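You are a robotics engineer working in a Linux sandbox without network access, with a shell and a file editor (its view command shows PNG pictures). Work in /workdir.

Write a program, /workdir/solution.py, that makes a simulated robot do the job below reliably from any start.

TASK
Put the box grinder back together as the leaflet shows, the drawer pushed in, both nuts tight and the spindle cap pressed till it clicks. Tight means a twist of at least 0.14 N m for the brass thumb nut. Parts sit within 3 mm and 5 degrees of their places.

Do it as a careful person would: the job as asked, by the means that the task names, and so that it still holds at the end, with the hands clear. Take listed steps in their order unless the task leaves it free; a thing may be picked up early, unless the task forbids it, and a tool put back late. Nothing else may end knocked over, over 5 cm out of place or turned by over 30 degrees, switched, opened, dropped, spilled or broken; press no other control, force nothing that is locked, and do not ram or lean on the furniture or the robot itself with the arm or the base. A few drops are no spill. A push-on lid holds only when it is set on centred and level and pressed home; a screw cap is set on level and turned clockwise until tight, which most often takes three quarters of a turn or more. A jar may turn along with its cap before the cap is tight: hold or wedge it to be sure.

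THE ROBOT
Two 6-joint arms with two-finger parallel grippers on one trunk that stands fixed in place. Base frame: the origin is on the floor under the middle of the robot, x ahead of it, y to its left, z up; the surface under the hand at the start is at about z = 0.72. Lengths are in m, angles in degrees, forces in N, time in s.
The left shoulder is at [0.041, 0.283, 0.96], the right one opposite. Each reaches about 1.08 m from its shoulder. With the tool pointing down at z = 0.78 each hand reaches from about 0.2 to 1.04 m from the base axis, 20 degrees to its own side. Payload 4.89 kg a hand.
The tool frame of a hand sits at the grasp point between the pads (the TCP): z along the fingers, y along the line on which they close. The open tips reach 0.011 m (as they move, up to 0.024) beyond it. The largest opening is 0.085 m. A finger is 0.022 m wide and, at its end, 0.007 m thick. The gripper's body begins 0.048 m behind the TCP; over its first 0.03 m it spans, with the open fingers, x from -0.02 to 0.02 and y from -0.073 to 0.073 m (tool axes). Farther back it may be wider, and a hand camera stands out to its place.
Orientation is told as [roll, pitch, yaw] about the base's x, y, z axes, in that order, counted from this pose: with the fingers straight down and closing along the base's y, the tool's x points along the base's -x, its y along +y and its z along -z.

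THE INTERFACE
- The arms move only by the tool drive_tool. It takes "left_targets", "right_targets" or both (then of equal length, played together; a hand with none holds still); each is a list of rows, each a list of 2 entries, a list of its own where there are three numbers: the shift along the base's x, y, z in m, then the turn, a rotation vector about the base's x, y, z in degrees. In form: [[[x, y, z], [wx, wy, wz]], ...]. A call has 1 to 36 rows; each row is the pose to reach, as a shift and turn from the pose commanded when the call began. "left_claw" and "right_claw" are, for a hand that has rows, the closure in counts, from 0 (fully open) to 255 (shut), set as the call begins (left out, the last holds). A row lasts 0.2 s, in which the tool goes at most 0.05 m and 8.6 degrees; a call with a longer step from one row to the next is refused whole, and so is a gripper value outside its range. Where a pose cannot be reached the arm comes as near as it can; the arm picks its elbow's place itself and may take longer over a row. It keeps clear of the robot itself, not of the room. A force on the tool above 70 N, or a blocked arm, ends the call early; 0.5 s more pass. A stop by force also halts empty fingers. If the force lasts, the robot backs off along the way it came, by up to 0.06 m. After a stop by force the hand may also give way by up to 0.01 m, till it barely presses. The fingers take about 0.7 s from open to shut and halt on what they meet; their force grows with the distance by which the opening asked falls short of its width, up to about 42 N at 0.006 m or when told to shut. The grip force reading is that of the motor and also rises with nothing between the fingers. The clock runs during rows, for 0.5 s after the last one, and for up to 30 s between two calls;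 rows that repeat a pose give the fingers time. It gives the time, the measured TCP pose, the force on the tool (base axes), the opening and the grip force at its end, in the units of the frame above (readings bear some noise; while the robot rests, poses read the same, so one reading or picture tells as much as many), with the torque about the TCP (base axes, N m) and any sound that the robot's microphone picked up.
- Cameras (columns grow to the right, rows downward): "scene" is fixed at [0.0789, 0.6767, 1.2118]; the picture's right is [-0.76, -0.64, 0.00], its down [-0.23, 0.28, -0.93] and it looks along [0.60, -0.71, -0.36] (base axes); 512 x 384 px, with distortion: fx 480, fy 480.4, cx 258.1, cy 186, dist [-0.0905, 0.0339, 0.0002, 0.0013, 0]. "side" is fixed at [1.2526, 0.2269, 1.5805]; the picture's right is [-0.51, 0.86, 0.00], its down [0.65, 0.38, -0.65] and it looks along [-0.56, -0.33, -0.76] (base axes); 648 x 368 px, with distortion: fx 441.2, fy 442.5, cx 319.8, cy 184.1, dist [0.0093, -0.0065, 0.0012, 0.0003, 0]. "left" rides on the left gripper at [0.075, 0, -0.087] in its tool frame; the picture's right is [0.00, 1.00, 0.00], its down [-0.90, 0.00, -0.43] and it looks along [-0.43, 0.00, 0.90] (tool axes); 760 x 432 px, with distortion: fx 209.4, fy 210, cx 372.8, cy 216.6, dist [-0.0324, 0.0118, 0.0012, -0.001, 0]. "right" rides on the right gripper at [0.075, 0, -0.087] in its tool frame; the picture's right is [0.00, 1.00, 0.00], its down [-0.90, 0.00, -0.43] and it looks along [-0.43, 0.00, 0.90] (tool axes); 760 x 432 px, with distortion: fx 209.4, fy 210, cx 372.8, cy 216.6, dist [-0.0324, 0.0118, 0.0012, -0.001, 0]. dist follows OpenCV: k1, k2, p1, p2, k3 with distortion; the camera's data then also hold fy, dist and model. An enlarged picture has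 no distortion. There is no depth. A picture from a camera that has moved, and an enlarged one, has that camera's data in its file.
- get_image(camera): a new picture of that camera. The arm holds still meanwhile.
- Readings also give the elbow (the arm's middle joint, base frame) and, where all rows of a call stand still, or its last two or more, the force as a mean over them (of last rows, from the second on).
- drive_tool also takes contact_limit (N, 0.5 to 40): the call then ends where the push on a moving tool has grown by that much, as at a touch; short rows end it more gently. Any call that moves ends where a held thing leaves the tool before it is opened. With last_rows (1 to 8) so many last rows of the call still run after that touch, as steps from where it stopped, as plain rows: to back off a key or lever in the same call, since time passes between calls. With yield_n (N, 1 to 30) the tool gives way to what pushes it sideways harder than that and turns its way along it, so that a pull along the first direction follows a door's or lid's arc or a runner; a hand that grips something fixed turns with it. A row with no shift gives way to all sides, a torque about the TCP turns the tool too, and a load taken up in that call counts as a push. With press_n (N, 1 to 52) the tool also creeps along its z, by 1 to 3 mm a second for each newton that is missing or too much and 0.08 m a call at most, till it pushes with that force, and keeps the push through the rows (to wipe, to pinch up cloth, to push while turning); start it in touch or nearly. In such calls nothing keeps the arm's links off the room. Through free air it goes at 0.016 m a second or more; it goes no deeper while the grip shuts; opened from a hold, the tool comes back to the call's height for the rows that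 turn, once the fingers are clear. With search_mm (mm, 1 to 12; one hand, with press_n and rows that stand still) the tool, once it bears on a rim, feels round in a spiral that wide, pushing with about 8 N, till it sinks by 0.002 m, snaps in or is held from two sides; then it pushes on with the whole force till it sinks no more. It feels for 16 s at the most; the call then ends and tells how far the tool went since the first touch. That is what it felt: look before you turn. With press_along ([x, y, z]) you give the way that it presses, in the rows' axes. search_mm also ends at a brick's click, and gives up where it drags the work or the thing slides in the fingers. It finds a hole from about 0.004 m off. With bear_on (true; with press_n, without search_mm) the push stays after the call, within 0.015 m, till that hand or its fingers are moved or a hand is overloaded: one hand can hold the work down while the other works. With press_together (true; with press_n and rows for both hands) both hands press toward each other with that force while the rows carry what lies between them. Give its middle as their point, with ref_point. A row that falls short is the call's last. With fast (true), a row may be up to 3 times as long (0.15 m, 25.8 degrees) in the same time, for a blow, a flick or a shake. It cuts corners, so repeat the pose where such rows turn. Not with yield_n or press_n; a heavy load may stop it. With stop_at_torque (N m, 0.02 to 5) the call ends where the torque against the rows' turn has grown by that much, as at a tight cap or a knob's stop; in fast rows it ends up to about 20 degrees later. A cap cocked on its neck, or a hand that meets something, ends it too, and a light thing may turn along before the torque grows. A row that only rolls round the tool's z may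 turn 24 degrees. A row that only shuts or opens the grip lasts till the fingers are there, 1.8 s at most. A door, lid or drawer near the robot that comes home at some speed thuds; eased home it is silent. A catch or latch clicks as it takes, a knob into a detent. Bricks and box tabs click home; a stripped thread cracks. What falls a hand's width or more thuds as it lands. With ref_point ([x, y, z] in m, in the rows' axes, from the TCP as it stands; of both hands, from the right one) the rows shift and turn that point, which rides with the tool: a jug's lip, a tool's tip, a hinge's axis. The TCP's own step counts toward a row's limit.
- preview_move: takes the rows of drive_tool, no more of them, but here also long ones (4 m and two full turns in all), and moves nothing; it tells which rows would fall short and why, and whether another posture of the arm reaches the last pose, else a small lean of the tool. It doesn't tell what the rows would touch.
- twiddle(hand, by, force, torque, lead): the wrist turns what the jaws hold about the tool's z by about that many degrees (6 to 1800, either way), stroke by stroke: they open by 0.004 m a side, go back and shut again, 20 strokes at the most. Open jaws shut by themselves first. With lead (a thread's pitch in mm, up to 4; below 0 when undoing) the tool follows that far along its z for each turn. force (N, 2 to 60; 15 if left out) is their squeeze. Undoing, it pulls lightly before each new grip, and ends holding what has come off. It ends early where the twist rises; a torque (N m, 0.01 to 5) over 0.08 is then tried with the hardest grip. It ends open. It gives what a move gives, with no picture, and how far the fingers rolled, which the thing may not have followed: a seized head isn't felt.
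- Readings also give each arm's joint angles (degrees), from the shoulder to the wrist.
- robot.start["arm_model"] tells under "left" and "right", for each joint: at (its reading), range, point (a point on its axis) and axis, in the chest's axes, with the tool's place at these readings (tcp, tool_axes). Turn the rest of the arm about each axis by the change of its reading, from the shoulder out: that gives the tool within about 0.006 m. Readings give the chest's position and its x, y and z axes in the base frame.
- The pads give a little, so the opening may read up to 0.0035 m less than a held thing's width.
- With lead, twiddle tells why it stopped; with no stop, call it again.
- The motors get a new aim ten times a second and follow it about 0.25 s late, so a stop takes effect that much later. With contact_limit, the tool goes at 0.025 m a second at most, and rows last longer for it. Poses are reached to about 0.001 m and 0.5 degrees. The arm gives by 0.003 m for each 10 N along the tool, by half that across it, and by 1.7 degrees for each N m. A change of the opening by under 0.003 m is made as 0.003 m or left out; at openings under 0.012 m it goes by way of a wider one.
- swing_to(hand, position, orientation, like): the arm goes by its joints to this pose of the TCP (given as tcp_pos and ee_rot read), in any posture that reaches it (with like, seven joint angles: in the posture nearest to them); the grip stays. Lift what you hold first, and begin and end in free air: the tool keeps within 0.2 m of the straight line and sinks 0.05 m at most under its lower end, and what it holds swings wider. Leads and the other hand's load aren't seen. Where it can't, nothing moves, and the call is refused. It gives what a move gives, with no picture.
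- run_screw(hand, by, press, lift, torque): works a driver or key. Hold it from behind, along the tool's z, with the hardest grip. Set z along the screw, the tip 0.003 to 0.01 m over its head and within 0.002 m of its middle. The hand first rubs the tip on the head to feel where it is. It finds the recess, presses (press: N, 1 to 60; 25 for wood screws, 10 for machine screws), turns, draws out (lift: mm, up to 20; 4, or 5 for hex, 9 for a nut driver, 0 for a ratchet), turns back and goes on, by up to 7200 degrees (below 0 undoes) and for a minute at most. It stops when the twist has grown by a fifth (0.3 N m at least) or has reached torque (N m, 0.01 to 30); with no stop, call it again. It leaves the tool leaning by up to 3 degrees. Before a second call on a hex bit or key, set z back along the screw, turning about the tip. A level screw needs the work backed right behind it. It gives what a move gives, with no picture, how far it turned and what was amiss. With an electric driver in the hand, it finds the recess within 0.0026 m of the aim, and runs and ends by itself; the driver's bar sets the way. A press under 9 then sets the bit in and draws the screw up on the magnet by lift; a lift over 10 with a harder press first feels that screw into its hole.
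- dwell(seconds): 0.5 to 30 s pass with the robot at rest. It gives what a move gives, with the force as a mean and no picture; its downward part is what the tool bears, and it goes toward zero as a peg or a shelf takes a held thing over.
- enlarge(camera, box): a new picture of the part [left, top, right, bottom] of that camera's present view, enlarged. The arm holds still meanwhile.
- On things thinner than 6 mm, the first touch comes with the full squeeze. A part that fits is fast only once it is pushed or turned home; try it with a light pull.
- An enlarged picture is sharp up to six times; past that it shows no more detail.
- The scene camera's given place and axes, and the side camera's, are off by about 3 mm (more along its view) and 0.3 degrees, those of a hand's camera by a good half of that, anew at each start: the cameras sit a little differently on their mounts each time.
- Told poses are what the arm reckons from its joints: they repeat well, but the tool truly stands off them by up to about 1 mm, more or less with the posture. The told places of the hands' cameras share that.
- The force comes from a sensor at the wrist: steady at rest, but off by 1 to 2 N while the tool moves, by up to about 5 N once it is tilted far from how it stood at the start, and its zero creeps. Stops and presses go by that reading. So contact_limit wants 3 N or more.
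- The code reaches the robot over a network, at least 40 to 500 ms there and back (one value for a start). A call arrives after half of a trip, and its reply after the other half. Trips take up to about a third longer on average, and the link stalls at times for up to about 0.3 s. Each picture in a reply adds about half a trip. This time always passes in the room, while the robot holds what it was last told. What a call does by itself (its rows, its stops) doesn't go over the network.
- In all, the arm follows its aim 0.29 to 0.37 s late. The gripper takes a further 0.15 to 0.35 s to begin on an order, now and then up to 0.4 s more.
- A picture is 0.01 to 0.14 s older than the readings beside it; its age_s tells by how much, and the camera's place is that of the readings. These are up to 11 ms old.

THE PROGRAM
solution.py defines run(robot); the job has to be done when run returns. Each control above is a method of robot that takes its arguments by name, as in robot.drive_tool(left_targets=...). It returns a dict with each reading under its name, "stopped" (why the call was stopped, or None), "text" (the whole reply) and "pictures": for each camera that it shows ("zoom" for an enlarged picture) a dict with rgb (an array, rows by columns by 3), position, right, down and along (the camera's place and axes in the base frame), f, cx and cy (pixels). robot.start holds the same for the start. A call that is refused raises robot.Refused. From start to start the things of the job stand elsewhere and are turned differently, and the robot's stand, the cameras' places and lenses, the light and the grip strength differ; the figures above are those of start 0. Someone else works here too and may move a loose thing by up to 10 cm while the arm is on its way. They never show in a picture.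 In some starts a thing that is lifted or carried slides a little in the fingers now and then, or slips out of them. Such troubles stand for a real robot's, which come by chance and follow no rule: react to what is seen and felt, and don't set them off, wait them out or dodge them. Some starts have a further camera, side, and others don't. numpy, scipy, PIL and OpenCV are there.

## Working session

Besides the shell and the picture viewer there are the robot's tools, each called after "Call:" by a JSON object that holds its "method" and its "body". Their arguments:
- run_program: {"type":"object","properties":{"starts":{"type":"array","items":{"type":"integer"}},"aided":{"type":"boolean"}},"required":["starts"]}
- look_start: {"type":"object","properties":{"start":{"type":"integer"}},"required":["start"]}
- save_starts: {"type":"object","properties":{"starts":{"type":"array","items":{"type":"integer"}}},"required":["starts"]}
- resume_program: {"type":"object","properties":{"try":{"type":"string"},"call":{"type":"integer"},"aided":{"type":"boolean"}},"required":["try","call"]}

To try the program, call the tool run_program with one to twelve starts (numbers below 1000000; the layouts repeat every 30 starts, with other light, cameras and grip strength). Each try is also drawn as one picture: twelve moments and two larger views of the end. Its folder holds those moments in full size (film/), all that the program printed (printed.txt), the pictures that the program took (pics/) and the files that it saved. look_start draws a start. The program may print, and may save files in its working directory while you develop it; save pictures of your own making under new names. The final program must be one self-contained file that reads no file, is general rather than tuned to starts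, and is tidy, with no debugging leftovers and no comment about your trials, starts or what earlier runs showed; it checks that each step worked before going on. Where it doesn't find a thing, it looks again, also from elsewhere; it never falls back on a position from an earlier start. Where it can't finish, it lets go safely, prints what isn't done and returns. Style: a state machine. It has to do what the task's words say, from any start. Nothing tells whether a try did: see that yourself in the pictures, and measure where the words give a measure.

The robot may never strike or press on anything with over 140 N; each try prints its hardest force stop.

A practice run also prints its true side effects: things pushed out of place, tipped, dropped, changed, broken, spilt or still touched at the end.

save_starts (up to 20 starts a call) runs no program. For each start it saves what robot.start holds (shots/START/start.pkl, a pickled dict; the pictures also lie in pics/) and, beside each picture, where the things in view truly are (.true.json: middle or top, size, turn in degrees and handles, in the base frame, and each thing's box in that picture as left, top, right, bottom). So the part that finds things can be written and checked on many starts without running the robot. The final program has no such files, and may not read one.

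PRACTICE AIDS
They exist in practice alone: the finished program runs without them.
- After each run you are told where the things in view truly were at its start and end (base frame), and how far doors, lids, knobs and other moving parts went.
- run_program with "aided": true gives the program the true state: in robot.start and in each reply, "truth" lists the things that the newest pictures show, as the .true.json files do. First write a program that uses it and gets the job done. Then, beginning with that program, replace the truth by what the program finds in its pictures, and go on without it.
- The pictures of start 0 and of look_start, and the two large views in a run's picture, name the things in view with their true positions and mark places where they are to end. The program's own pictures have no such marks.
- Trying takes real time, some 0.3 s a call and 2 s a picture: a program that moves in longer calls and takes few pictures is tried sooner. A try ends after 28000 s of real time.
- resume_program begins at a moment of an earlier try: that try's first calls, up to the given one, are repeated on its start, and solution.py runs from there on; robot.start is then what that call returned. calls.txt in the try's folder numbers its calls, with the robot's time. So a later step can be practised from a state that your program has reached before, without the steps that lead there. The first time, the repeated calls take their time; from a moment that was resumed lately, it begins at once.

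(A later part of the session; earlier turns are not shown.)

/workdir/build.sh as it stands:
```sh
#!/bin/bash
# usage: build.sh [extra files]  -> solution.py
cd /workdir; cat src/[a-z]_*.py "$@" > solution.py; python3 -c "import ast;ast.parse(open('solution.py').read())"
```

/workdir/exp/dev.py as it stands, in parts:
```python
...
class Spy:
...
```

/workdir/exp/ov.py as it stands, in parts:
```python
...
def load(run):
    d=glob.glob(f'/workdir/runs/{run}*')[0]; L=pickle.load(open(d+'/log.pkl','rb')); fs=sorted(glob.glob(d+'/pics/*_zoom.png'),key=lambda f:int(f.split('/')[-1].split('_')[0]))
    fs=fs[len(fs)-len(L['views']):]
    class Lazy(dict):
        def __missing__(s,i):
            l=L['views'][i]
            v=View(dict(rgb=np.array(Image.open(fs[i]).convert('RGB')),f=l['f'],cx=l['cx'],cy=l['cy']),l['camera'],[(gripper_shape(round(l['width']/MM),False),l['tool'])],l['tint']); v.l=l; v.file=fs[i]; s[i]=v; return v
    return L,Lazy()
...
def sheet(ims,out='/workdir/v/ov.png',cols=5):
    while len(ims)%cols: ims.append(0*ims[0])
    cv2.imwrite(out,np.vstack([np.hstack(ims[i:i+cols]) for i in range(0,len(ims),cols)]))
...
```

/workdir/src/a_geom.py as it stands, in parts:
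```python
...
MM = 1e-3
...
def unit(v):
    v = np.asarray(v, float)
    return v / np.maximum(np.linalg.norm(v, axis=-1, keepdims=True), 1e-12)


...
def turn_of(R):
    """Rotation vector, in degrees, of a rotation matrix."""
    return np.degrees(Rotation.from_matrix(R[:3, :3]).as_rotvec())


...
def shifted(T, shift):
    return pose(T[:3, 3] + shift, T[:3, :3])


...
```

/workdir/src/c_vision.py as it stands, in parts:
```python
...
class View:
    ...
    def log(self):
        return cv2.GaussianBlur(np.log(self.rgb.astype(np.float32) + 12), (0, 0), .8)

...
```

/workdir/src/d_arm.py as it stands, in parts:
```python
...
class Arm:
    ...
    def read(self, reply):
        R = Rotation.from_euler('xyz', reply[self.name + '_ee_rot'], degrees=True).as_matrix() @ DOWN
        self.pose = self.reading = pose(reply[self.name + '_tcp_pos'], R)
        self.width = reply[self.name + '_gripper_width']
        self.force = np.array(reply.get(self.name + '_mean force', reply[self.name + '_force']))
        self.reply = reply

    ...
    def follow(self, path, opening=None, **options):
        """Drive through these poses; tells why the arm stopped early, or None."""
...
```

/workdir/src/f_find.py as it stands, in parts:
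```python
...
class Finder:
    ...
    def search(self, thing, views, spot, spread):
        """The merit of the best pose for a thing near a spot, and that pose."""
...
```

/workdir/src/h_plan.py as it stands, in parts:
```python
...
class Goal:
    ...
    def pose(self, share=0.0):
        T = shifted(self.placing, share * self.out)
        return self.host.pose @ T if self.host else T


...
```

Call:
{"method": "run_program", "body": {"starts": [30,32,34,35,37,38,39,40,41,43,49,53], "aided": true}}

```text
start 30: the simulator could not run this start; take another

start 32: the program ran to its end; ended at 1081 s after 345 calls; force stops 0; side effects: none; picture: runs/019_start32/film.png
truly, at the start (base frame, m): grinder box middle [0.773, 0.013, 0.775], turned 173.0 degrees; grounds drawer middle [0.725, -0.219, 0.751], turned 168.0 degrees; burr ring middle [0.631, 0.083, 0.739], turned -99.0 degrees; burr spindle middle [0.942, -0.16, 0.764], turned 156.0 degrees; grinder hopper middle [0.825, 0.175, 0.751], turned 0.0 degrees; grinder crank middle [0.871, -0.351, 0.744], turned -106.0 degrees; brass thumb nut middle [0.66, -0.357, 0.736], turned 65.0 degrees; brass thumb nut middle [0.733, -0.387, 0.73], turned 156.0 degrees; spindle cap middle [0.802, -0.36, 0.737], turned 143.0 degrees; grey work board middle [0.765, -0.07, 0.73], turned -90.0 degrees
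truly, at the end (base frame, m): grinder box middle [0.77, -0.008, 0.775], turned -82.0 degrees; grounds drawer middle [0.748, -0.011, 0.761], turned -82.0 degrees; burr ring middle [0.771, -0.008, 0.807], turned -83.0 degrees; burr spindle middle [0.771, -0.008, 0.832], turned 172.0 degrees; grinder hopper middle [0.771, -0.008, 0.829], turned -37.0 degrees; grinder crank middle [0.871, -0.351, 0.744], turned -106.0 degrees; brass thumb nut middle [0.716, 0.033, 0.818], turned 93.0 degrees; brass thumb nut middle [0.733, -0.388, 0.73], turned 155.0 degrees; spindle cap middle [0.802, -0.36, 0.737], turned 143.0 degrees
truly, parts that move: sandwich press switch turns from -7 (shut) to 7 (open) degrees: -7 at the start, -7 to -7 on the way, -7 at the end; sandwich press plate turns from 0 (shut) to 100 (open) degrees: -0 at the start, -0 to -0 on the way, -0 at the end
insert: the drawer does not go in
insert: the drawer does not go in
insert: the drawer does not go in
insert: the drawer does not go in
verify: the first nut does not show on the box
choose: the first nut was not found
not done: first nut, second nut, crank, cap

start 34: the program ran to its end; ended at 529 s after 207 calls; force stops 0; side effects: none; picture: runs/019_start34/film.png
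truly, at the start (base frame, m): grinder box middle [0.764, -0.006, 0.775], turned -2.0 degrees; grounds drawer middle [0.666, -0.162, 0.751], turned -114.0 degrees; burr ring middle [0.674, 0.227, 0.739], turned 108.0 degrees; burr spindle middle [0.936, 0.028, 0.772], turned 43.0 degrees; grinder hopper middle [0.875, 0.175, 0.751], turned 0.0 degrees; grinder crank middle [0.83, -0.4, 0.735], turned -159.0 degrees; brass thumb nut middle [0.743, -0.398, 0.731], turned 7.0 degrees; brass thumb nut middle [0.924, -0.389, 0.728], turned 2.0 degrees; spindle cap middle [0.897, -0.293, 0.737], turned -118.0 degrees; grey work board middle [0.815, -0.07, 0.73], turned -90.0 degrees
truly, at the end (base frame, m): grinder box middle [0.759, -0.009, 0.775], turned -18.0 degrees; grounds drawer middle [0.522, 0.006, 0.742], turned -60.0 degrees; burr ring middle [0.674, 0.227, 0.739], turned 108.0 degrees; burr spindle middle [0.936, 0.028, 0.772], turned 43.0 degrees; grinder hopper middle [0.875, 0.175, 0.751], turned 0.0 degrees; grinder crank middle [0.83, -0.4, 0.735], turned -159.0 degrees; brass thumb nut middle [0.743, -0.398, 0.731], turned 7.0 degrees; brass thumb nut middle [0.924, -0.389, 0.728], turned 2.0 degrees; spindle cap middle [0.897, -0.293, 0.737], turned -118.0 degrees
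insert: the drawer has slid in the fingers
insert: the drawer has slid in the fingers
insert: the drawer does not go in
carry: the right arm was stopped on its way: stopped in row 7 (right hand): the held thing left the tool; the commanded pose is now the measured one
carry: the drawer has slipped out of the fingers
insert: the drawer does not go in
insert: the drawer does not go in
insert: the drawer does not go in
insert: the drawer has slid in the fingers
insert: the drawer does not go in
insert: the drawer does not go in
not done: drawer, ring, spindle, hopper, first nut, second nut, crank, cap

start 35: the simulator could not run this start; take another

start 37: the program did not end by itself; ended at 286 s after 163 calls; force stops 0; side effects: none; picture: runs/019_start37/film.png
truly, at the start (base frame, m): grinder box middle [0.779, -0.006, 0.775], turned -180.0 degrees; grounds drawer middle [0.654, -0.209, 0.75], turned 13.0 degrees; burr ring middle [0.724, 0.208, 0.739], turned -163.0 degrees; burr spindle middle [0.94, 0.008, 0.772], turned 54.0 degrees; grinder hopper middle [0.858, 0.185, 0.751], turned 2.0 degrees; grinder crank middle [0.911, -0.311, 0.744], turned 52.0 degrees; brass thumb nut middle [0.719, -0.425, 0.727], turned -48.0 degrees; brass thumb nut middle [0.817, -0.431, 0.727], turned 79.0 degrees; spindle cap middle [0.912, -0.406, 0.728], turned -135.0 degrees; grey work board middle [0.808, -0.063, 0.73], turned -88.0 degrees
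truly, at the end (base frame, m): grinder box middle [0.781, -0.008, 0.775], turned -134.0 degrees; grounds drawer middle [0.492, 0.058, 0.742], turned -61.0 degrees; burr ring middle [0.724, 0.208, 0.739], turned -163.0 degrees; burr spindle middle [0.94, 0.008, 0.772], turned 54.0 degrees; grinder hopper middle [0.858, 0.185, 0.751], turned 2.0 degrees; grinder crank middle [0.911, -0.311, 0.744], turned 52.0 degrees; brass thumb nut middle [0.719, -0.425, 0.727], turned -48.0 degrees; brass thumb nut middle [0.817, -0.431, 0.727], turned 79.0 degrees; spindle cap middle [0.912, -0.406, 0.728], turned -135.0 degrees; grey work board middle [0.808, -0.063, 0.73], turned -88.0 degrees
truly, parts that move: sandwich press switch turns from -7 (shut) to 7 (open) degrees: -7 at the start, -7 to -7 on the way, -7 at the end; kitchen scale tare button slides from 0 (shut) to 2 (open) mm: -0 at the start, -0 to -0 on the way, -0 at the end
insert: the drawer has slid in the fingers
insert: the drawer does not go in
insert: the drawer does not go in
insert: the drawer does not go in
insert: the drawer does not go in
insert: the drawer has slid in the fingers
pick: the drawer is no longer where it was

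start 38: the program ran to its end; ended at 570 s after 238 calls; force stops 0; side effects: none; picture: runs/019_start38/film.png
truly, at the start (base frame, m): grinder box middle [0.855, -0.14, 0.775], turned 109.0 degrees; grounds drawer middle [0.712, -0.302, 0.751], turned 53.0 degrees; burr ring middle [0.836, -0.009, 0.739], turned -23.0 degrees; burr spindle middle [1.044, -0.228, 0.764], turned 136.0 degrees; grinder hopper middle [0.925, 0.125, 0.751], turned 0.0 degrees; grinder crank middle [0.842, -0.476, 0.735], turned -164.0 degrees; brass thumb nut middle [0.869, -0.417, 0.736], turned -107.0 degrees; brass thumb nut middle [0.814, -0.412, 0.736], turned 64.0 degrees; spindle cap middle [0.917, -0.351, 0.737], turned -54.0 degrees
truly, at the end (base frame, m): grinder box middle [0.615, -0.118, 0.766], turned 95.0 degrees; grounds drawer middle [0.67, -0.014, 0.742], turned 89.0 degrees; burr ring middle [0.836, -0.009, 0.739], turned -23.0 degrees; burr spindle middle [1.044, -0.228, 0.764], turned 136.0 degrees; grinder hopper middle [0.925, 0.125, 0.751], turned 0.0 degrees; grinder crank middle [0.842, -0.476, 0.735], turned -164.0 degrees; brass thumb nut middle [0.869, -0.417, 0.736], turned -107.0 degrees; brass thumb nut middle [0.814, -0.412, 0.736], turned 64.0 degrees; spindle cap middle [0.917, -0.351, 0.737], turned -54.0 degrees
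truly, parts that move: sandwich press switch turns from -7 (shut) to 7 (open) degrees: -7 at the start, -7 to -7 on the way, -7 at the end; kitchen scale tare button slides from 0 (shut) to 2 (open) mm: -0 at the start, -0 to -0 on the way, -0 at the end
insert: the drawer does not go in
insert: the drawer does not go in
insert: the drawer does not go in
insert: the drawer does not go in
insert: the drawer does not go in
insert: the drawer does not go in
carry: the left arm was stopped on its way: stopped in row 7 (left hand): the held thing left the tool; the commanded pose is now the measured one
carry: the drawer has slipped out of the fingers
carry: the right arm was stopped on its way: stopped in row 7 (right hand): the held thing left the tool; the commanded pose is now the measured one
carry: the drawer has slipped out of the fingers
carry: the right arm finds no free way
not done: drawer, ring, spindle, hopper, first nut, second nut, crank, cap

start 39: the program ran to its end; ended at 679 s after 278 calls; force stops 0; side effects: none; picture: runs/019_start39/film.png
truly, at the start (base frame, m): grinder box middle [0.755, 0.007, 0.775], turned 76.0 degrees; grounds drawer middle [0.691, -0.228, 0.751], turned -169.0 degrees; burr ring middle [0.628, -0.101, 0.739], turned -169.0 degrees; burr spindle middle [0.942, 0.062, 0.764], turned 81.0 degrees; grinder hopper middle [0.825, 0.175, 0.751], turned 0.0 degrees; grinder crank middle [0.883, -0.297, 0.744], turned -90.0 degrees; brass thumb nut middle [0.747, -0.432, 0.727], turned -48.0 degrees; brass thumb nut middle [0.722, -0.368, 0.736], turned 35.0 degrees; spindle cap middle [0.84, -0.352, 0.737], turned -25.0 degrees; grey work board middle [0.765, -0.07, 0.73], turned -90.0 degrees
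truly, at the end (base frame, m): grinder box middle [0.74, 0.021, 0.775], turned 1.0 degrees; grounds drawer middle [0.83, -0.063, 0.757], turned -25.0 degrees; burr ring middle [0.628, -0.101, 0.739], turned -169.0 degrees; burr spindle middle [0.942, 0.062, 0.764], turned 81.0 degrees; grinder hopper middle [0.825, 0.175, 0.751], turned 0.0 degrees; grinder crank middle [0.883, -0.297, 0.744], turned -90.0 degrees; brass thumb nut middle [0.747, -0.432, 0.727], turned -48.0 degrees; brass thumb nut middle [0.722, -0.368, 0.736], turned 35.0 degrees; spindle cap middle [0.84, -0.352, 0.737], turned -25.0 degrees
truly, parts that move: sandwich press switch turns from -7 (shut) to 7 (open) degrees: -7 at the start, -7 to -7 on the way, -7 at the end; sandwich press plate turns from 0 (shut) to 100 (open) degrees: -0 at the start, -0 to -0 on the way, -0 at the end
insert: the drawer does not go in
insert: the drawer has slid in the fingers
insert: the drawer does not go in
insert: the drawer does not go in
insert: the drawer does not go in
insert: the drawer does not go in
insert: the drawer has slid in the fingers
insert: the drawer does not go in
insert: the drawer does not go in
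insert: the drawer does not go in
carry: the drawer has slipped out of the fingers
not done: drawer, ring, spindle, hopper, first nut, second nut, crank, cap

start 40: the simulator could not run this start; take another

start 41: the program ran to its end; ended at 903 s after 299 calls; force stops 0; side effects: none; picture: runs/019_start41/film.png
truly, at the start (base frame, m): grinder box middle [0.795, 0.03, 0.775], turned -90.0 degrees; grounds drawer middle [0.651, -0.045, 0.749], turned -27.0 degrees; burr ring middle [0.7, 0.227, 0.739], turned 62.0 degrees; burr spindle middle [0.908, -0.126, 0.772], turned -47.0 degrees; grinder hopper middle [0.875, 0.275, 0.751], turned 0.0 degrees; grinder crank middle [0.759, -0.294, 0.741], turned -152.0 degrees; brass thumb nut middle [0.947, -0.346, 0.727], turned -153.0 degrees; brass thumb nut middle [0.685, -0.234, 0.736], turned 38.0 degrees; spindle cap middle [0.853, -0.219, 0.737], turned 38.0 degrees; grey work board middle [0.815, 0.03, 0.73], turned -90.0 degrees; sandwich press switch middle [0.72, -0.709, 0.928], turned to -7.0 degrees (shut -7.0, open 7.0)
truly, at the end (base frame, m): grinder box middle [0.795, 0.03, 0.775], turned -90.0 degrees; grounds drawer middle [0.772, 0.03, 0.761], turned -90.0 degrees; burr ring middle [0.795, 0.03, 0.807], turned -91.0 degrees; burr spindle middle [0.795, 0.03, 0.832], turned -37.0 degrees; grinder hopper middle [0.796, 0.03, 0.829], turned -45.0 degrees; grinder crank middle [0.759, -0.294, 0.741], turned -153.0 degrees; brass thumb nut middle [0.746, 0.078, 0.818], turned -145.0 degrees; brass thumb nut middle [0.685, -0.234, 0.736], turned 38.0 degrees; spindle cap middle [0.853, -0.219, 0.737], turned 38.0 degrees; sandwich press switch middle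 [0.72, -0.709, 0.928], turned to -7.0 degrees (shut -7.0, open 7.0)
truly, parts that move: sandwich press switch turns from -7 (shut) to 7 (open) degrees: -7 at the start, -7 to -7 on the way, -7 at the end; sandwich press plate turns from 0 (shut) to 100 (open) degrees: -0 at the start, -0 to -0 on the way, -0 at the end; kitchen scale tare button slides from 0 (shut) to 2 (open) mm: -0 at the start, -0 to -0 on the way, -0 at the end
pick: the ring is no longer where it was
verify: the first nut does not show on the box
choose: the first nut was not found
not done: first nut, second nut, crank, cap

start 43: the simulator could not run this start; take another

start 49: the program ran to its end; ended at 1153 s after 428 calls; force stops 0; side effects: none; picture: runs/019_start49/film.png
truly, at the start (base frame, m): grinder box middle [0.788, 0.036, 0.775], turned 122.0 degrees; grounds drawer middle [0.702, -0.115, 0.751], turned -90.0 degrees; burr ring middle [0.614, 0.044, 0.738], turned 10.0 degrees; burr spindle middle [0.985, 0.037, 0.728], turned -86.0 degrees; grinder hopper middle [0.825, 0.275, 0.751], turned 0.0 degrees; grinder crank middle [0.65, -0.198, 0.744], turned 2.0 degrees; brass thumb nut middle [0.686, -0.253, 0.736], turned 123.0 degrees; brass thumb nut middle [0.872, -0.216, 0.736], turned 29.0 degrees; spindle cap middle [0.827, -0.298, 0.729], turned 12.0 degrees; sandwich press switch middle [0.67, -0.709, 0.928], turned to -7.0 degrees (shut -7.0, open 7.0); grey work board middle [0.765, 0.03, 0.73], turned -90.0 degrees; leaflet middle [1.034, -0.356, 0.853], turned -92.0 degrees; sandwich press plate middle [0.78, -0.823, 0.993], turned to -0.0 degrees (shut 0.0, open 100.0)
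truly, at the end (base frame, m): grinder box middle [0.74, 0.031, 0.775], turned -163.0 degrees; grounds drawer middle [0.734, 0.052, 0.761], turned -163.0 degrees; burr ring middle [0.739, 0.03, 0.807], turned 17.0 degrees; burr spindle middle [0.739, 0.03, 0.831], turned 128.0 degrees; grinder hopper middle [0.739, 0.03, 0.829], turned 61.0 degrees; grinder crank middle [0.65, -0.198, 0.744], turned 2.0 degrees; brass thumb nut middle [0.772, 0.09, 0.818], turned 132.0 degrees; brass thumb nut middle [0.872, -0.216, 0.736], turned 29.0 degrees; spindle cap middle [0.827, -0.298, 0.729], turned 12.0 degrees; sandwich press switch middle [0.67, -0.709, 0.928], turned to -7.0 degrees (shut -7.0, open 7.0)
truly, parts that move: sandwich press switch turns from -7 (shut) to 7 (open) degrees: -7 at the start, -7 to -7 on the way, -7 at the end; sandwich press plate turns from 0 (shut) to 100 (open) degrees: -0 at the start, -0 to -0 on the way, -0 at the end; kitchen scale tare button slides from 0 (shut) to 2 (open) mm: -0 at the start, -0 to -0 on the way, -0 at the end
pick: the drawer is no longer where it was
insert: the drawer does not go in
insert: the drawer has slid in the fingers
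insert: the drawer does not go in
insert: the drawer does not go in
insert: the drawer does not go in
insert: the drawer does not go in
insert: the drawer has slid in the fingers
verify: the first nut does not show on the box
choose: the first nut was not found
not done: first nut, second nut, crank, cap

start 53: the program ran to its end; ended at 894 s after 315 calls; force stops 0; side effects: none; picture: runs/019_start53/film.png
truly, at the start (base frame, m): grinder box middle [0.774, -0.117, 0.775], turned -55.0 degrees; grounds drawer middle [0.61, -0.27, 0.75], turned -78.0 degrees; burr ring middle [0.642, -0.044, 0.739], turned 123.0 degrees; burr spindle middle [0.746, 0.053, 0.772], turned -48.0 degrees; grinder hopper middle [0.825, 0.175, 0.751], turned 0.0 degrees; grinder crank middle [0.88, -0.403, 0.741], turned 101.0 degrees; brass thumb nut middle [0.706, -0.345, 0.736], turned -23.0 degrees; brass thumb nut middle [0.926, -0.297, 0.731], turned 91.0 degrees; spindle cap middle [0.797, -0.405, 0.728], turned -13.0 degrees
truly, at the end (base frame, m): grinder box middle [0.769, -0.068, 0.775], turned -10.0 degrees; grounds drawer middle [0.765, -0.09, 0.761], turned -10.0 degrees; burr ring middle [0.769, -0.067, 0.807], turned 169.0 degrees; burr spindle middle [0.769, -0.067, 0.832], turned -54.0 degrees; grinder hopper middle [0.769, -0.067, 0.829], turned 35.0 degrees; grinder crank middle [0.88, -0.403, 0.741], turned 101.0 degrees; brass thumb nut middle [0.713, -0.107, 0.818], turned 3.0 degrees; brass thumb nut middle [0.926, -0.297, 0.731], turned 91.0 degrees; spindle cap middle [0.797, -0.405, 0.728], turned -13.0 degrees
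truly, parts that move: sandwich press switch turns from -7 (shut) to 7 (open) degrees: -7 at the start, -7 to -7 on the way, -7 at the end; kitchen scale tare button slides from 0 (shut) to 2 (open) mm: -0 at the start, -0 to -0 on the way, -0 at the end; sandwich press plate turns from 0 (shut) to 100 (open) degrees: -0 at the start, -0 to -0 on the way, -0 at the end
verify: the first nut does not show on the box
choose: the first nut was not found
not done: first nut, second nut, crank, cap
```

```bash
cd /workdir; ls runs/019_start30 runs/019_start37; tail -3 runs/019_start37/log.txt | cut -c1-200; tail -5 runs/019_start37/printed.txt; tail -qn1 runs/019_*/log.txt; grep -h -B3 -A1 "short drawer" runs/019_start32/log.txt | cut -c1-200 | head -40
```

```text
runs/019_start30:
log.txt
pics
printed.txt
solution.py

runs/019_start37:
calls.txt
film
film.png
log.txt
pics
printed.txt
solution.py
[279s c159 v67] ## pick drawer
[279s c159 v67]   pick left 0 c0.0 lean 0 tilt 0 (492.8 58.2 719.3 y-60.9 t0.1)
[282s c161 v68]   refit drawer True 0.86 d[ 0.47  0.66 -0.23] r[-0.03 -0.16 -0.03]
insert: the drawer does not go in
insert: the drawer does not go in
insert: the drawer does not go in
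insert: the drawer has slid in the fingers
pick: the drawer is no longer where it was
[410s c167 v69] ## carry drawer
[1081s c345 v149] real 3183
[528s c207 v84] real 2225
[250s c132 v56] ## choose drawer
[282s c161 v68]   refit drawer True 0.86 d[ 0.47  0.66 -0.23] r[-0.03 -0.16 -0.03]
[569s c238 v98] real 2102
[679s c278 v118] real 2392
[408s c174 v71] ## carry first nut
[903s c299 v135] real 2855
[346s c155 v63]   search drawer -0.05 (601.9 4.0 720.3 y-48.1 t0.9)
[1153s c428 v182] real 3312
[894s c315 v138] real 2793
[134s c59 v28]   refit box False 0.0 d[0. 0. 0.] r[0. 0. 0.]
[134s c60 v29]   grip drawer [0.85, 0.85] d[-0.05 -0.06  0.03] r[ 0.14 -0.04  0.05] w70.7
[143s c62 v29]     drive_tool {'contact_limit': 4} | stopped in row 28 (right hand): touch
[143s c62 v29] short drawer d[-3.08 -0.25 -1.12] r[-0.08  0.2   0.31] [-0.1  0.  -2.2]
[143s c62 v29] !!  Trouble the drawer does not go in
--
[156s c68 v32]   refit box False 0.0 d[0. 0. 0.] r[0. 0. 0.]
[156s c69 v33]   grip drawer [0.85, 0.85] d[-0.    0.01  0.13] r[-0.02  0.08  0.  ] w70.7
[162s c71 v33]     drive_tool {'contact_limit': 4} | stopped in row 13 (right hand): touch
[162s c71 v33] short drawer d[-48.32  -6.81   0.41] r[0.21 0.12 0.12] [-0.6  0.6 -0.9]
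[162s c71 v33] !!  Trouble the drawer does not go in
--
[172s c77 v36]   refit box False 0.0 d[0. 0. 0.] r[0. 0. 0.]
[172s c78 v37]   grip drawer [0.84, 0.84] d[-0.    0.01  0.02] r[-0.02  0.   -0.02] w70.7
[181s c80 v37]     drive_tool {'contact_limit': 4} | stopped in row 26 (right hand): touch
[181s c80 v37] short drawer d[-9.51 -1.31 -0.35] r[-0.11  0.11  0.02] [ 0.   0.4 -3.7]
[181s c80 v37] !!  Trouble the drawer does not go in
--
[227s c103 v45]   refit box False 0.0 d[0. 0. 0.] r[0. 0. 0.]
[227s c104 v46]   grip drawer [0.84, 0.84] d[ 0.01 -0.01 -0.09] r[-0.04 -0.03 -0.02] w70.7
[238s c106 v46]     drive_tool {'contact_limit': 4} | stopped in row 28 (right hand): touch
[238s c106 v46] short drawer d[-3.96 -0.01 -0.67] r[ 0.11 -0.12 -0.04] [ 0.2  0.  -1. ]
[238s c106 v46] !!  Trouble the drawer does not go in
--
[301s c111 v48] ## insert drawer
[301s c112 v49]   refit box False 0.0 d[0. 0. 0.] r[0. 0. 0.]
[301s c113 v50]   grip drawer [0.84, 0.84] d[ 0.02 -0.    0.09] r[ 0.03  0.09 -0.02] w70.7
[312s c115 v50] short drawer d[-0.08  0.1  -0.35] r[0.26 0.14 0.05] [-0.8  0.2 -3.3]
[318s c118 v50] ## fasten drawer
```

```bash
cd /workdir && grep -h -E "short drawer" runs/019_start{34,37,38,39,41,49,53}/log.txt | cut -c1-200 | head -40; grep -h -A8 "## verify first nut" runs/019_start{41,53}/log.txt | cut -c1-200
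```

```text
[158s c71 v37] short drawer d[ -0.98 -28.7   -0.7 ] r[-0.14 -0.08 -0.13] [-0.2  0.  -0.9]
[315s c138 v59] short drawer d[ -3.81 -11.77  -0.79] r[ 0.07 -0.1   0.08] [ 0.5  1.2 -4.2]
[365s c147 v63] short drawer d[-14.32 -45.09  -0.3 ] r[-0.08  0.02 -0.11] [-0.1 -0.5 -1.5]
[414s c156 v67] short drawer d[ -8.94 -25.96  -0.53] r[-0.11 -0.04 -0.24] [ 1.3  0.3 -1.9]
[491s c191 v80] short drawer d[-15.35 -45.61   0.11] r[-0.03  0.03  0.14] [ 0.1  0.2 -1.6]
[510s c200 v84] short drawer d[-16.85 -51.81   0.87] r[ 0.31 -0.07  0.05] [-0.2  0.6 -1.1]
[137s c74 v35] short drawer d[-34.53  34.44   0.2 ] r[0.02 0.15 0.04] [-0.2 -0.5 -0.5]
[152s c83 v39] short drawer d[-26.43  26.61  -0.85] r[ 0.18  0.14 -0.06] [-0.6 -0.7 -3. ]
[204s c111 v48] short drawer d[-24.75  23.19  -0.95] r[-0.13  0.11  0.21] [-0.5 -0.6 -1.9]
[218s c120 v52] short drawer d[-34.95  34.04   0.5 ] r[-0.19  0.01  0.12] [ 0.3  0.3 -0.3]
[129s c61 v29] short drawer d[48.27  3.99  0.39] r[-0.19 -0.11 -0.21] [ 0.1 -0.3 -1.2]
[144s c70 v33] short drawer d[39.48  2.89 -0.46] r[ 0.16 -0.3   0.23] [-0.3  0.5 -1.1]
[159s c79 v37] short drawer d[47.95  3.65 -0.14] r[-0.25  0.03  0.16] [-0.7  0.7 -0.8]
[254s c128 v54] short drawer d[40.48  2.5  -0.37] r[-0.15  0.01 -0.04] [-0.1 -0.4 -0.8]
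[295s c137 v58] short drawer d[37.97  3.09 -0.42] r[-0.07 -0.27 -0.07] [-0.2  0.  -2.1]
[343s c146 v62] short drawer d[47.25  3.18 -0.08] r[ 0.   -0.43 -0.11] [ 0.   0.3 -2. ]
[254s c115 v57] short drawer d[ 34.44 -33.83   0.08] r[-0.06 -0.07 -0.32] [-1.1 -0.4 -0.4]
[333s c131 v65] short drawer d[ 9.8  -8.61 -0.27] r[-0.16  0.09 -0.1 ] [-1.2 -0.2 -0.5]
[478s c181 v82] short drawer d[ 0.79 -8.43 -0.38] r[-0.1  -0.02 -0.21] [-1.6 -0.1  0. ]
[496s c190 v86] short drawer d[  0.25 -31.31  -0.28] r[0.05 0.   0.16] [-1.  -0.3 -0.9]
[512s c199 v90] short drawer d[  0.32 -34.83  -0.33] r[-0.06  0.2  -0.22] [-2.2 -0.4 -2. ]
[585s c234 v103] short drawer d[  0.09 -19.82  -0.78] r[ 0.09  0.12 -0.07] [-1.9  0.2 -1.1]
[601s c243 v107] short drawer d[  1.27 -40.11  -0.26] r[ 0.   -0.21 -0.01] [-2.3  0.3 -1. ]
[665s c271 v116] short drawer d[  0.72 -32.92  -0.61] r[-0.33 -0.06 -0.19] [-1.9  0.1 -2.4]
[113s c48 v25] short drawer d[ 0.27  0.06 -0.41] r[-0.09 -0.1  -0.3 ] [ 0.5 -0.1 -3.3]
[150s c79 v36] short drawer d[-7.77 23.89 -0.21] r[-0.07  0.25  0.09] [ 0.9 -0.4  0. ]
[180s c95 v44] short drawer d[-0.31  3.44 -0.39] r[-0.06  0.03 -0.22] [ 0.5 -0.2 -0.1]
[230s c121 v53] short drawer d[-13.88  45.27  -0.71] r[ 0.03 -0.23  0.31] [ 0.5  0.2 -0.2]
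[250s c130 v57] short drawer d[-3.9  13.93 -0.36] r[-0.22  0.18 -0.23] [-0.1 -0.1  0.1]
[320s c139 v61] short drawer d[-8.42 27.91  0.23] r[0.25 0.07 0.  ] [ 1.  -0.5  0.8]
[421s c172 v74] short drawer d[ 0.4  -0.5  -0.52] r[ 0.11 -0.01 -0.15] [0.6 0.6 0.2]
[129s c66 v31] short drawer d[ 0.01 -0.14 -0.22] r[-0.09 -0.08 -0.24] [-0.2 -0.4 -2.6]
[604s c175 v70] ## verify first nut
[612s c178 v71]   search box 0.58 (795.6 30.3 730.0 y90.4 t0.1)
[628s c184 v74]   search box 0.59 (795.8 30.5 730.1 y90.4 t0.2)
[641s c188 v76]   inspect first nut False [0.91, 0.93, 0.0, 0.0, 0.0, 0.0, 0.0, 0.0] (-48.0 -48.0 80.3 y0.0 t0.0)
[641s c188 v76] !!  Trouble the first nut does not show on the box
[641s c188 v76] ## recover first nut
[644s c189 v76] ## choose first nut
[644s c189 v76]   search first nut -1.00 (747.2 78.1 729.8 y0.0 t0.0)
[644s c189 v76]   cand first nut [] 
--
[619s c191 v74] ## verify first nut
[626s c194 v75]   search box 0.63 (769.5 -67.6 729.9 y170.2 t0.3)
[637s c200 v78]   search box 0.63 (769.2 -67.7 729.8 y170.1 t0.3)
[644s c204 v80]   inspect first nut False [0.9, 0.9, 0.0, 0.0, 0.0, 0.0, 0.0, 0.0] (-48.0 -48.0 80.3 y0.0 t0.0)
[644s c204 v80] !!  Trouble the first nut does not show on the box
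[644s c204 v80] ## recover first nut
[647s c205 v80] ## choose first nut
[647s c205 v80]   search first nut -1.00 (714.1 -106.8 729.7 y0.0 t0.0)
[647s c205 v80]   cand first nut [] 
```

```bash
cd /workdir && for s in 34 38 39; do echo == $s; grep -E -B7 -A5 "left the tool|slipped" runs/019_start$s/log.txt | cut -c1-170 | grep -v "##  *recover" | head -48; done
```

```text
== 34
[207s c98 v45]   search drawer 0.76 (523.4 7.0 720.0 y-59.5 t0.1)
[207s c98 v45] ## pick drawer
[207s c98 v45]   pick right 0 c0.0 lean 0 tilt 0 (523.4 6.9 720.0 y-59.6 t0.0)
[216s c101 v46]   refit drawer True 0.88 d[ 0.63 -0.59 -0.48] r[-0.05  0.01 -0.1 ]
[225s c105 v46] ## carry drawer
[225s c106 v47]   grip drawer [0.86, 0.86] d[-0.12  0.14  0.02] r[-0.05 -0.02 -0.12] w70.9
[225s c106 v47]   place seat (0.0 -57.5 12.0 y0.0 t0.0) c0.0
[228s c107 v47]     drive_tool {} | stopped in row 7 (right hand): the held thing left the tool
[228s c107 v47] !!  Trouble the right arm was stopped on its way: stopped in row 7 (right hand): the held thing left the tool; the commanded pose is now the measured one
[228s c107 v47] ## carry drawer
[228s c108 v48]   grip drawer [0.19, 0.2] d[0. 0. 0.] r[0. 0. 0.] w8.7
[228s c108 v48]   place rest (524.8 6.7 720.5 y-60.0 t0.0) c0.0
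[231s c109 v48] !!  Trouble the drawer has slipped out of the fingers
[233s c110 v48] ## choose drawer
[244s c115 v50]   search drawer -1.00 (523.7 6.8 720.6 y0.0 t0.0)
[249s c119 v52]   search drawer 0.75 (600.3 24.8 719.3 y-43.5 t0.2)
[249s c119 v52]   cand drawer [0.75] (600.3 24.8 719.3 y-43.5 t0.2)
== 38
[368s c158 v66]   search drawer 0.78 (573.5 106.9 719.9 y75.3 t0.4)
[368s c158 v66] ## pick drawer
[368s c158 v66]   pick left 1 c0.0 lean 0 tilt 0 (573.3 106.9 719.9 y75.3 t0.2)
[371s c160 v67]   refit drawer True 0.83 d[-0.09 -0.27  0.32] r[-0.04  0.15  0.05]
[411s c164 v67] ## carry drawer
[411s c165 v68]   grip drawer [0.8, 0.8] d[ 0.42 -0.07  0.28] r[0.14 0.15 0.28] w70.8
[411s c165 v68]   place seat (0.0 -57.5 12.0 y0.0 t0.0) c0.0
[415s c166 v68]     drive_tool {} | heard: thud / stopped in row 7 (left hand): the held thing left the tool
[415s c166 v68] !!  Trouble the left arm was stopped on its way: stopped in row 7 (left hand): the held thing left the tool; the commanded pose is now the measured one
[415s c166 v68] ## carry drawer
[415s c167 v69]   grip drawer [0.21, 0.27] d[0. 0. 0.] r[0. 0. 0.] w14.0
[415s c167 v69]   place rest (573.2 106.7 720.9 y75.0 t0.0) c0.0
[420s c168 v69] !!  Trouble the drawer has slipped out of the fingers
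[422s c169 v69] ## choose drawer
[428s c173 v71]   search drawer -1.00 (575.0 108.2 721.2 y0.0 t0.0)
[434s c177 v73]   search drawer 0.42 (670.5 6.4 719.6 y90.0 t0.5)
[434s c177 v73]   cand drawer [0.42] (670.5 6.4 719.6 y90.0 t0.5)
[442s c181 v75]   search drawer 0.82 (670.8 6.6 719.8 y90.1 t0.3)
[442s c181 v75] ## pick drawer
[442s c181 v75]   pick right 1 c0.0 lean 0 tilt 0 (670.7 6.6 719.7 y90.1 t0.1)
[453s c184 v76]   refit drawer True 0.84 d[-0.18  0.32  0.46] r[-0.12  0.41  0.04]
[463s c188 v76] ## carry drawer
[463s c189 v77]   grip drawer [0.78, 0.78] d[ 0.09 -0.11  0.1 ] r[0.03 0.39 0.04] w70.8
[463s c189 v77]   place seat (0.0 -57.5 12.0 y0.0 t0.0) c0.0
[467s c190 v77]     drive_tool {} | stopped in row 7 (right hand): the held thing left the tool
[467s c190 v77] !!  Trouble the right arm was stopped on its way: stopped in row 7 (right hand): the held thing left the tool; the commanded pose is now the measured one
[467s c190 v77] ## carry drawer
[467s c191 v78]   grip drawer [0.18, 0.33] d[0. 0. 0.] r[0. 0. 0.] w20.0
[467s c191 v78]   place rest (573.3 105.6 720.9 y120.0 t0.0) c0.0
[471s c192 v78] !!  Trouble the drawer has slipped out of the fingers
[474s c193 v78] ## choose drawer
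[485s c198 v80]   search drawer -1.00 (573.7 107.7 721.2 y0.0 t0.0)
[491s c202 v82]   search drawer 0.19 (649.4 -8.8 719.9 y178.8 t0.9)
[491s c202 v82]   cand drawer [0.19] (649.4 -8.8 719.9 y178.8 t0.9)
== 39
[665s c271 v116] short drawer d[  0.72 -32.92  -0.61] r[-0.33 -0.06 -0.19] [-1.9  0.1 -2.4]
[665s c271 v116] !!  Trouble the drawer does not go in
[668s c272 v116] ## carry drawer
[668s c273 v117]   grip drawer [0.83, 0.75] d[-0.02  0.06 -0.02] r[-0.06 -0.06  0.06] w70.8
[668s c273 v117]   place seat (0.0 -59.5 12.0 y0.0 t0.0) c0.7
[671s c275 v118]   refit box True 0.95 d[0.18 0.35 0.07] r[-0.03 -0.07 -0.04]
[674s c276 v118]     drive_tool {} | stopped in row 3 (right hand): the held thing left the tool
[674s c276 v118] !!  Trouble the drawer has slipped out of the fingers
[674s c276 v118] ## give_up drawer
[676s c277 v118] ## finish drawer
[679s c278 v118] real 2392
```

```bash
cd /workdir && grep -n doorway runs/019_start38/log.txt runs/019_start41/log.txt | head -4; python3 - <<'EOF'
exec(open('/workdir/exp/ov.py').read().split("if __name__")[0])
ims=[]
for run in ('019_start41','019_start38','019_start53'):
    L,V=load(run)
    txt=[l for l in open(f'/workdir/runs/{run}/log.txt') if 'doorway' in l][:2]
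    best=max(txt,key=lambda l:float(l.split()[-1])); i=int(best.split(' v')[1].split(']')[0])-1
    im=V[i].rgb[...,::-1].astype(np.float32); im=(255*(im/255)**.55).astype(np.uint8); ims.append(im[:,130:630])
sheet(ims,cols=3)
EOF
```

```text
runs/019_start38/log.txt:15:[68s c27 v17]   doorway 0 
runs/019_start38/log.txt:16:[71s c29 v18]   doorway 84 0.05
runs/019_start38/log.txt:74:[188s c93 v42]   doorway 84 0.61
runs/019_start38/log.txt:75:[194s c95 v43]   doorway 84 0.04
```

View /workdir/v/ov.png

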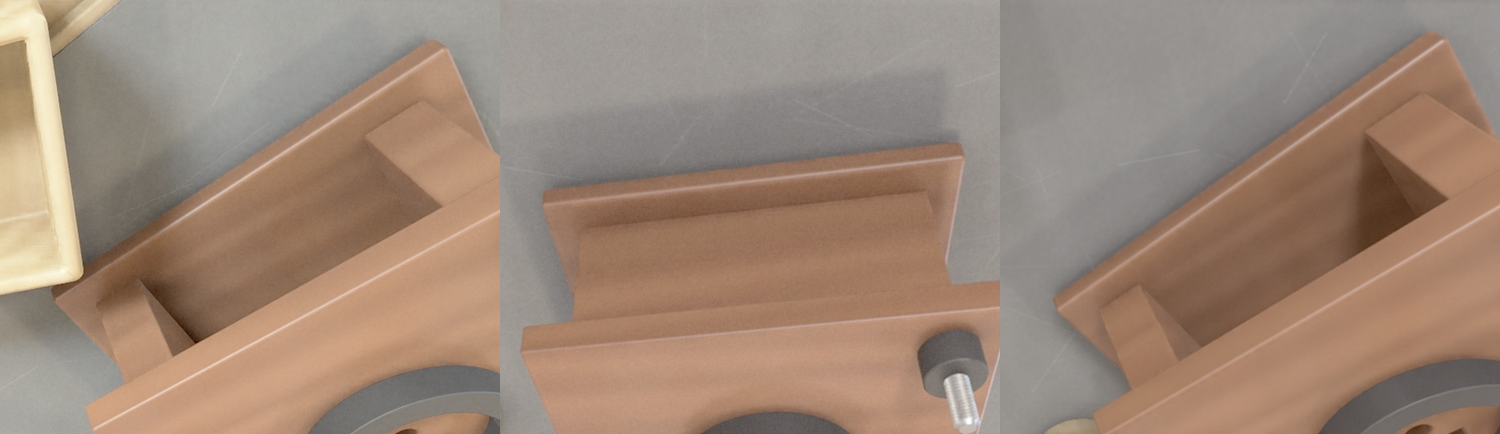

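```bash
cd /workdir && for s in 32 34 37 38 39 41 49 53; do echo == $s; grep -E "grip " runs/019_start$s/log.txt | python3 -c "
import sys,re
n=0
for l in sys.stdin:
    n+=1
    m=re.search(r'd\[(.*?)\] r\[(.*?)\]',l); d=[float(x) for x in m[1].split()]; r=[float(x) for x in m[2].split()]
    if max(map(abs,d))>1.3 or max(map(abs,r))>1.5: print(l.strip()[:150])
print('  of',n)
"; grep TRUE runs/019_start$s/log.txt | head -4; done; grep -h -A3 "no longer" runs/019_start{37,41,49}/log.txt | grep -v "##" | cut -c1-150; grep -h -B2 "no longer" runs/019_start{37,41,49}/log.txt | grep -v "##" | cut -c1-150
```

```text
== 32
[570s c215 v85]   grip first nut [0.87, 0.92] d[-1.35  0.04  1.86] r[-0.05 -1.21 -0.  ] w21.6
  of 22
[0s c1 v0]       TRUE brass thumb nut [ 733. -387.  730.] 156.0 47
[327s c121 v50]       TRUE grounds drawer [744. -12. 761.] -82.0 0
[330s c122 v50]       TRUE grounds drawer [749. -11. 761.] -82.0 0
[715s c224 v88]       TRUE brass thumb nut [716.  33. 819.] -52.0 0
== 34
[129s c55 v29]   grip drawer [0.75, 0.84] d[ 1.79 -0.07  2.05] r[0.2  3.55 0.35] w70.9
[140s c62 v33]   grip drawer [0.72, 0.84] d[2.38 0.12 2.4 ] r[-0.26  4.34 -0.02] w70.9
[472s c182 v76]   grip drawer [0.77, 0.84] d[ 1.32 -0.21  2.73] r[0.37 3.41 0.15] w70.9
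  of 26
[0s c1 v0]       TRUE brass thumb nut [ 924. -389.  728.] 2.0 14
[522s c205 v84]       TRUE grounds drawer [522.   6. 742.] -60.0 0
== 37
[124s c65 v31]   grip drawer [0.75, 0.81] d[1.07 0.19 1.89] r[-0.28  2.47 -0.19] w70.7
[227s c127 v56]   grip drawer [0.75, 0.83] d[1.46 0.04 1.58] r[ 0.    2.85 -0.02] w70.7
  of 18
[0s c1 v0]       TRUE brass thumb nut [ 817. -431.  727.] 79.0 0
[218s c120 v52]       TRUE grinder box [781.  -8. 775.] -134.0 0
[257s c142 v60]       TRUE grounds drawer [492.  58. 742.] -61.0 0
== 38
  of 25
[0s c1 v0]       TRUE brass thumb nut [ 814. -412.  736.] 64.0 0
== 39
[262s c122 v61]   grip drawer [0.62, 0.74] d[-2.39  0.18  3.12] r[-0.17 -3.33 -0.23] w70.8
[568s c225 v99]   grip drawer [0.7, 0.82] d[-1.49  0.24  2.09] r[-0.32 -3.49 -0.19] w70.8
[648s c264 v113]   grip drawer [0.5, 0.85] d[-2.62  0.03 12.64] r[0.04 0.09 0.11] w70.8
  of 31
[0s c1 v0]       TRUE brass thumb nut [ 722. -368.  736.] 35.0 0
[82s c26 v16]       TRUE leaflet [1053. -453.  853.] -89.0 0
[86s c28 v17]       TRUE preserve jar [ 798. -817.  547.] 167.0 0
[86s c29 v17]       TRUE preserve jar [ 921. -802.  552.] -168.0 0
== 41
  of 10
[0s c1 v0]       TRUE brass thumb nut [ 685. -234.  736.] 38.0 0
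[126s c54 v25]       TRUE grounds drawer [769.  30. 761.] -90.0 0
[128s c55 v25]       TRUE grounds drawer [773.  30. 761.] -90.0 0
[159s c70 v31]       TRUE burr ring [749. 253. 739.] 60.0 0
== 49
[162s c86 v40]   grip drawer [0.76, 0.87] d[1.84 0.06 2.09] r[-0.06  3.63 -0.03] w70.7
[330s c143 v63]   grip drawer [0.69, 0.89] d[ 1.78 -0.03  2.97] r[0.11 4.13 0.04] w70.7
[399s c163 v70]   grip drawer [0.75, 0.87] d[ 1.9  -0.05  2.03] r[ 0.07  3.63 -0.06] w70.7
[714s c298 v118]   grip first nut [0.87, 0.94] d[-1.39  0.15  2.01] r[-0.16 -1.18 -0.01] w21.8
  of 32
[0s c1 v0]       TRUE brass thumb nut [ 872. -216.  736.] 29.0 0
[104s c49 v24]       TRUE grounds drawer [ 754. -129.  751.] -89.0 0
[337s c146 v63]       TRUE grounds drawer [473. -88. 742.] -60.0 0
[435s c178 v74]       TRUE grounds drawer [732.  57. 761.] -163.0 0
== 53
[394s c162 v66]   grip first nut [0.84, 0.9] d[-0.47  0.2   1.42] r[-0.39  2.57  0.03] w21.6
[432s c180 v71]   grip first nut [0.87, 0.92] d[-1.19  0.04  1.53] r[-0.42 -1.14 -0.01] w21.6
  of 14
[0s c1 v0]       TRUE brass thumb nut [ 926. -297.  731.] 91.0 90
[142s c72 v31]       TRUE grounds drawer [765. -94. 761.] -10.0 0
[144s c73 v31]       TRUE grounds drawer [766. -89. 761.] -10.0 0
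[568s c189 v74]       TRUE brass thumb nut [ 713. -107.  819.] -140.0 0
[257s c143 v61] !!  Trouble the drawer is no longer where it was
[269s c151 v63]   search drawer -0.16 (529.0 -13.6 719.2 y-170.5 t0.4)
--
[159s c71 v32] !!  Trouble the ring is no longer where it was
[172s c78 v34]   search ring -1.00 (700.3 226.6 729.8 y0.0 t0.0)
--
[104s c50 v25] !!  Trouble the drawer is no longer where it was
[114s c57 v27]   search drawer -1.00 (701.9 -113.4 729.6 y0.0 t0.0)
[257s c142 v60]       TRUE grounds drawer [492.  58. 742.] -61.0 0
[257s c143 v61]   refit drawer False 0.16 d[0. 0. 0.] r[0. 0. 0.]
[257s c143 v61] !!  Trouble the drawer is no longer where it was
--
[159s c70 v31]       TRUE burr ring [749. 253. 739.] 60.0 0
[159s c71 v32]   refit ring False 0.0 d[0. 0. 0.] r[0. 0. 0.]
[159s c71 v32] !!  Trouble the ring is no longer where it was
--
[104s c49 v24]       TRUE grounds drawer [ 754. -129.  751.] -89.0 0
[104s c50 v25]   refit drawer False 0.07 d[0. 0. 0.] r[0. 0. 0.]
[104s c50 v25] !!  Trouble the drawer is no longer where it was
```

```bash
cd /workdir && grep -B6 -m1 "short drawer" runs/019_start38/log.txt | cut -c1-150; sed -n 55,62p runs/019_start38/calls.txt; cat > exp/x_dr.py <<'EOF'
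def run(robot):
    robot=Spy(robot); n=[a for a in('left','right') if abs(robot.start[a+'_gripper_width']-.0707)<.003][0]
    S=pickle.load(open('/workdir/shots/8/start.pkl','rb')) if 0 else None
    class A(Arm):
        def __init__(s): s.robot,s.name,s.held=robot,n,None; s.read(robot.start); s.aim=s.pose
    arm=A(); T0=arm.pose; way=unit(T0[:3,0]*[1,1,0]); way*=np.sign(way@[-1,0,0]); side=np.cross(Z,way); B=np.stack([way,side,Z],1)
    def go(a,b,c,n=3,**k):
        T=shifted(T0,B@[a,b,c]*MM); s=arm.aim
        r=arm.follow([shifted(s,(T-s)[:3,3]*(i+1)/n) for i in range(n)]+[T]*2,**k)
        print((a,b,c),'at',B.T@(arm.pose-T0)[:3,3]*1e3,'F',B.T@arm.force,'M',(B.T@arm.reply[n_+'_torque']*1e3).round(),'pitch',(B.T@turn_of(arm.pose[:3,:3]@T0[:3,:3].T)),'stop' if r else '')
    n_=n
    go(0,0,0); go(20,0,-1.4,6); go(45,0,-1.4,10,contact_limit=4)
    for c in (-2,-2.6,-3.2,-3.8,-1.4,-.8,-.2,.4,1,-1.4): go(45,0,c,1)
    for b in (.8,1.4,2,0,-.8,-1.4,-2,0): go(45,b,-1.4,1)
    go(80,0,-1.4,14,yield_n=2)
    go(30,0,-1.4,14,yield_n=2)
    go(80,0,0.5,14,yield_n=1)
EOF
./build.sh exp/dev.py exp/x_dr.py
```

```text
[116s c54 v26]   place seat (0.0 -57.5 12.0 y0.0 t0.0) c0.0
[120s c56 v27]   refit box True 0.92 d[0.26 0.19 0.09] r[-0.1  -0.08  0.11]
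[122s c57 v27] ## insert drawer
[122s c58 v28]   refit box True 0.9 d[-0.1  -0.01 -0.08] r[-0.01  0.08 -0.06]
[122s c59 v29]   grip drawer [0.8, 0.8] d[-0.01 -0.02  0.2 ] r[ 0.11  0.28 -0.04] w70.8
[129s c61 v29]     drive_tool {'contact_limit': 4} | stopped in row 13 (right hand): touch
[129s c61 v29] short drawer d[48.27  3.99  0.39] r[-0.19 -0.11 -0.21] [ 0.1 -0.3 -1.2]
55 119.8 s drive_tool
56 120.1 s enlarge
57 122.5 s drive_tool
58 122.8 s enlarge
59 123.4 s enlarge
60 125.2 s drive_tool
61 128.7 s drive_tool
62 131.2 s drive_tool
```

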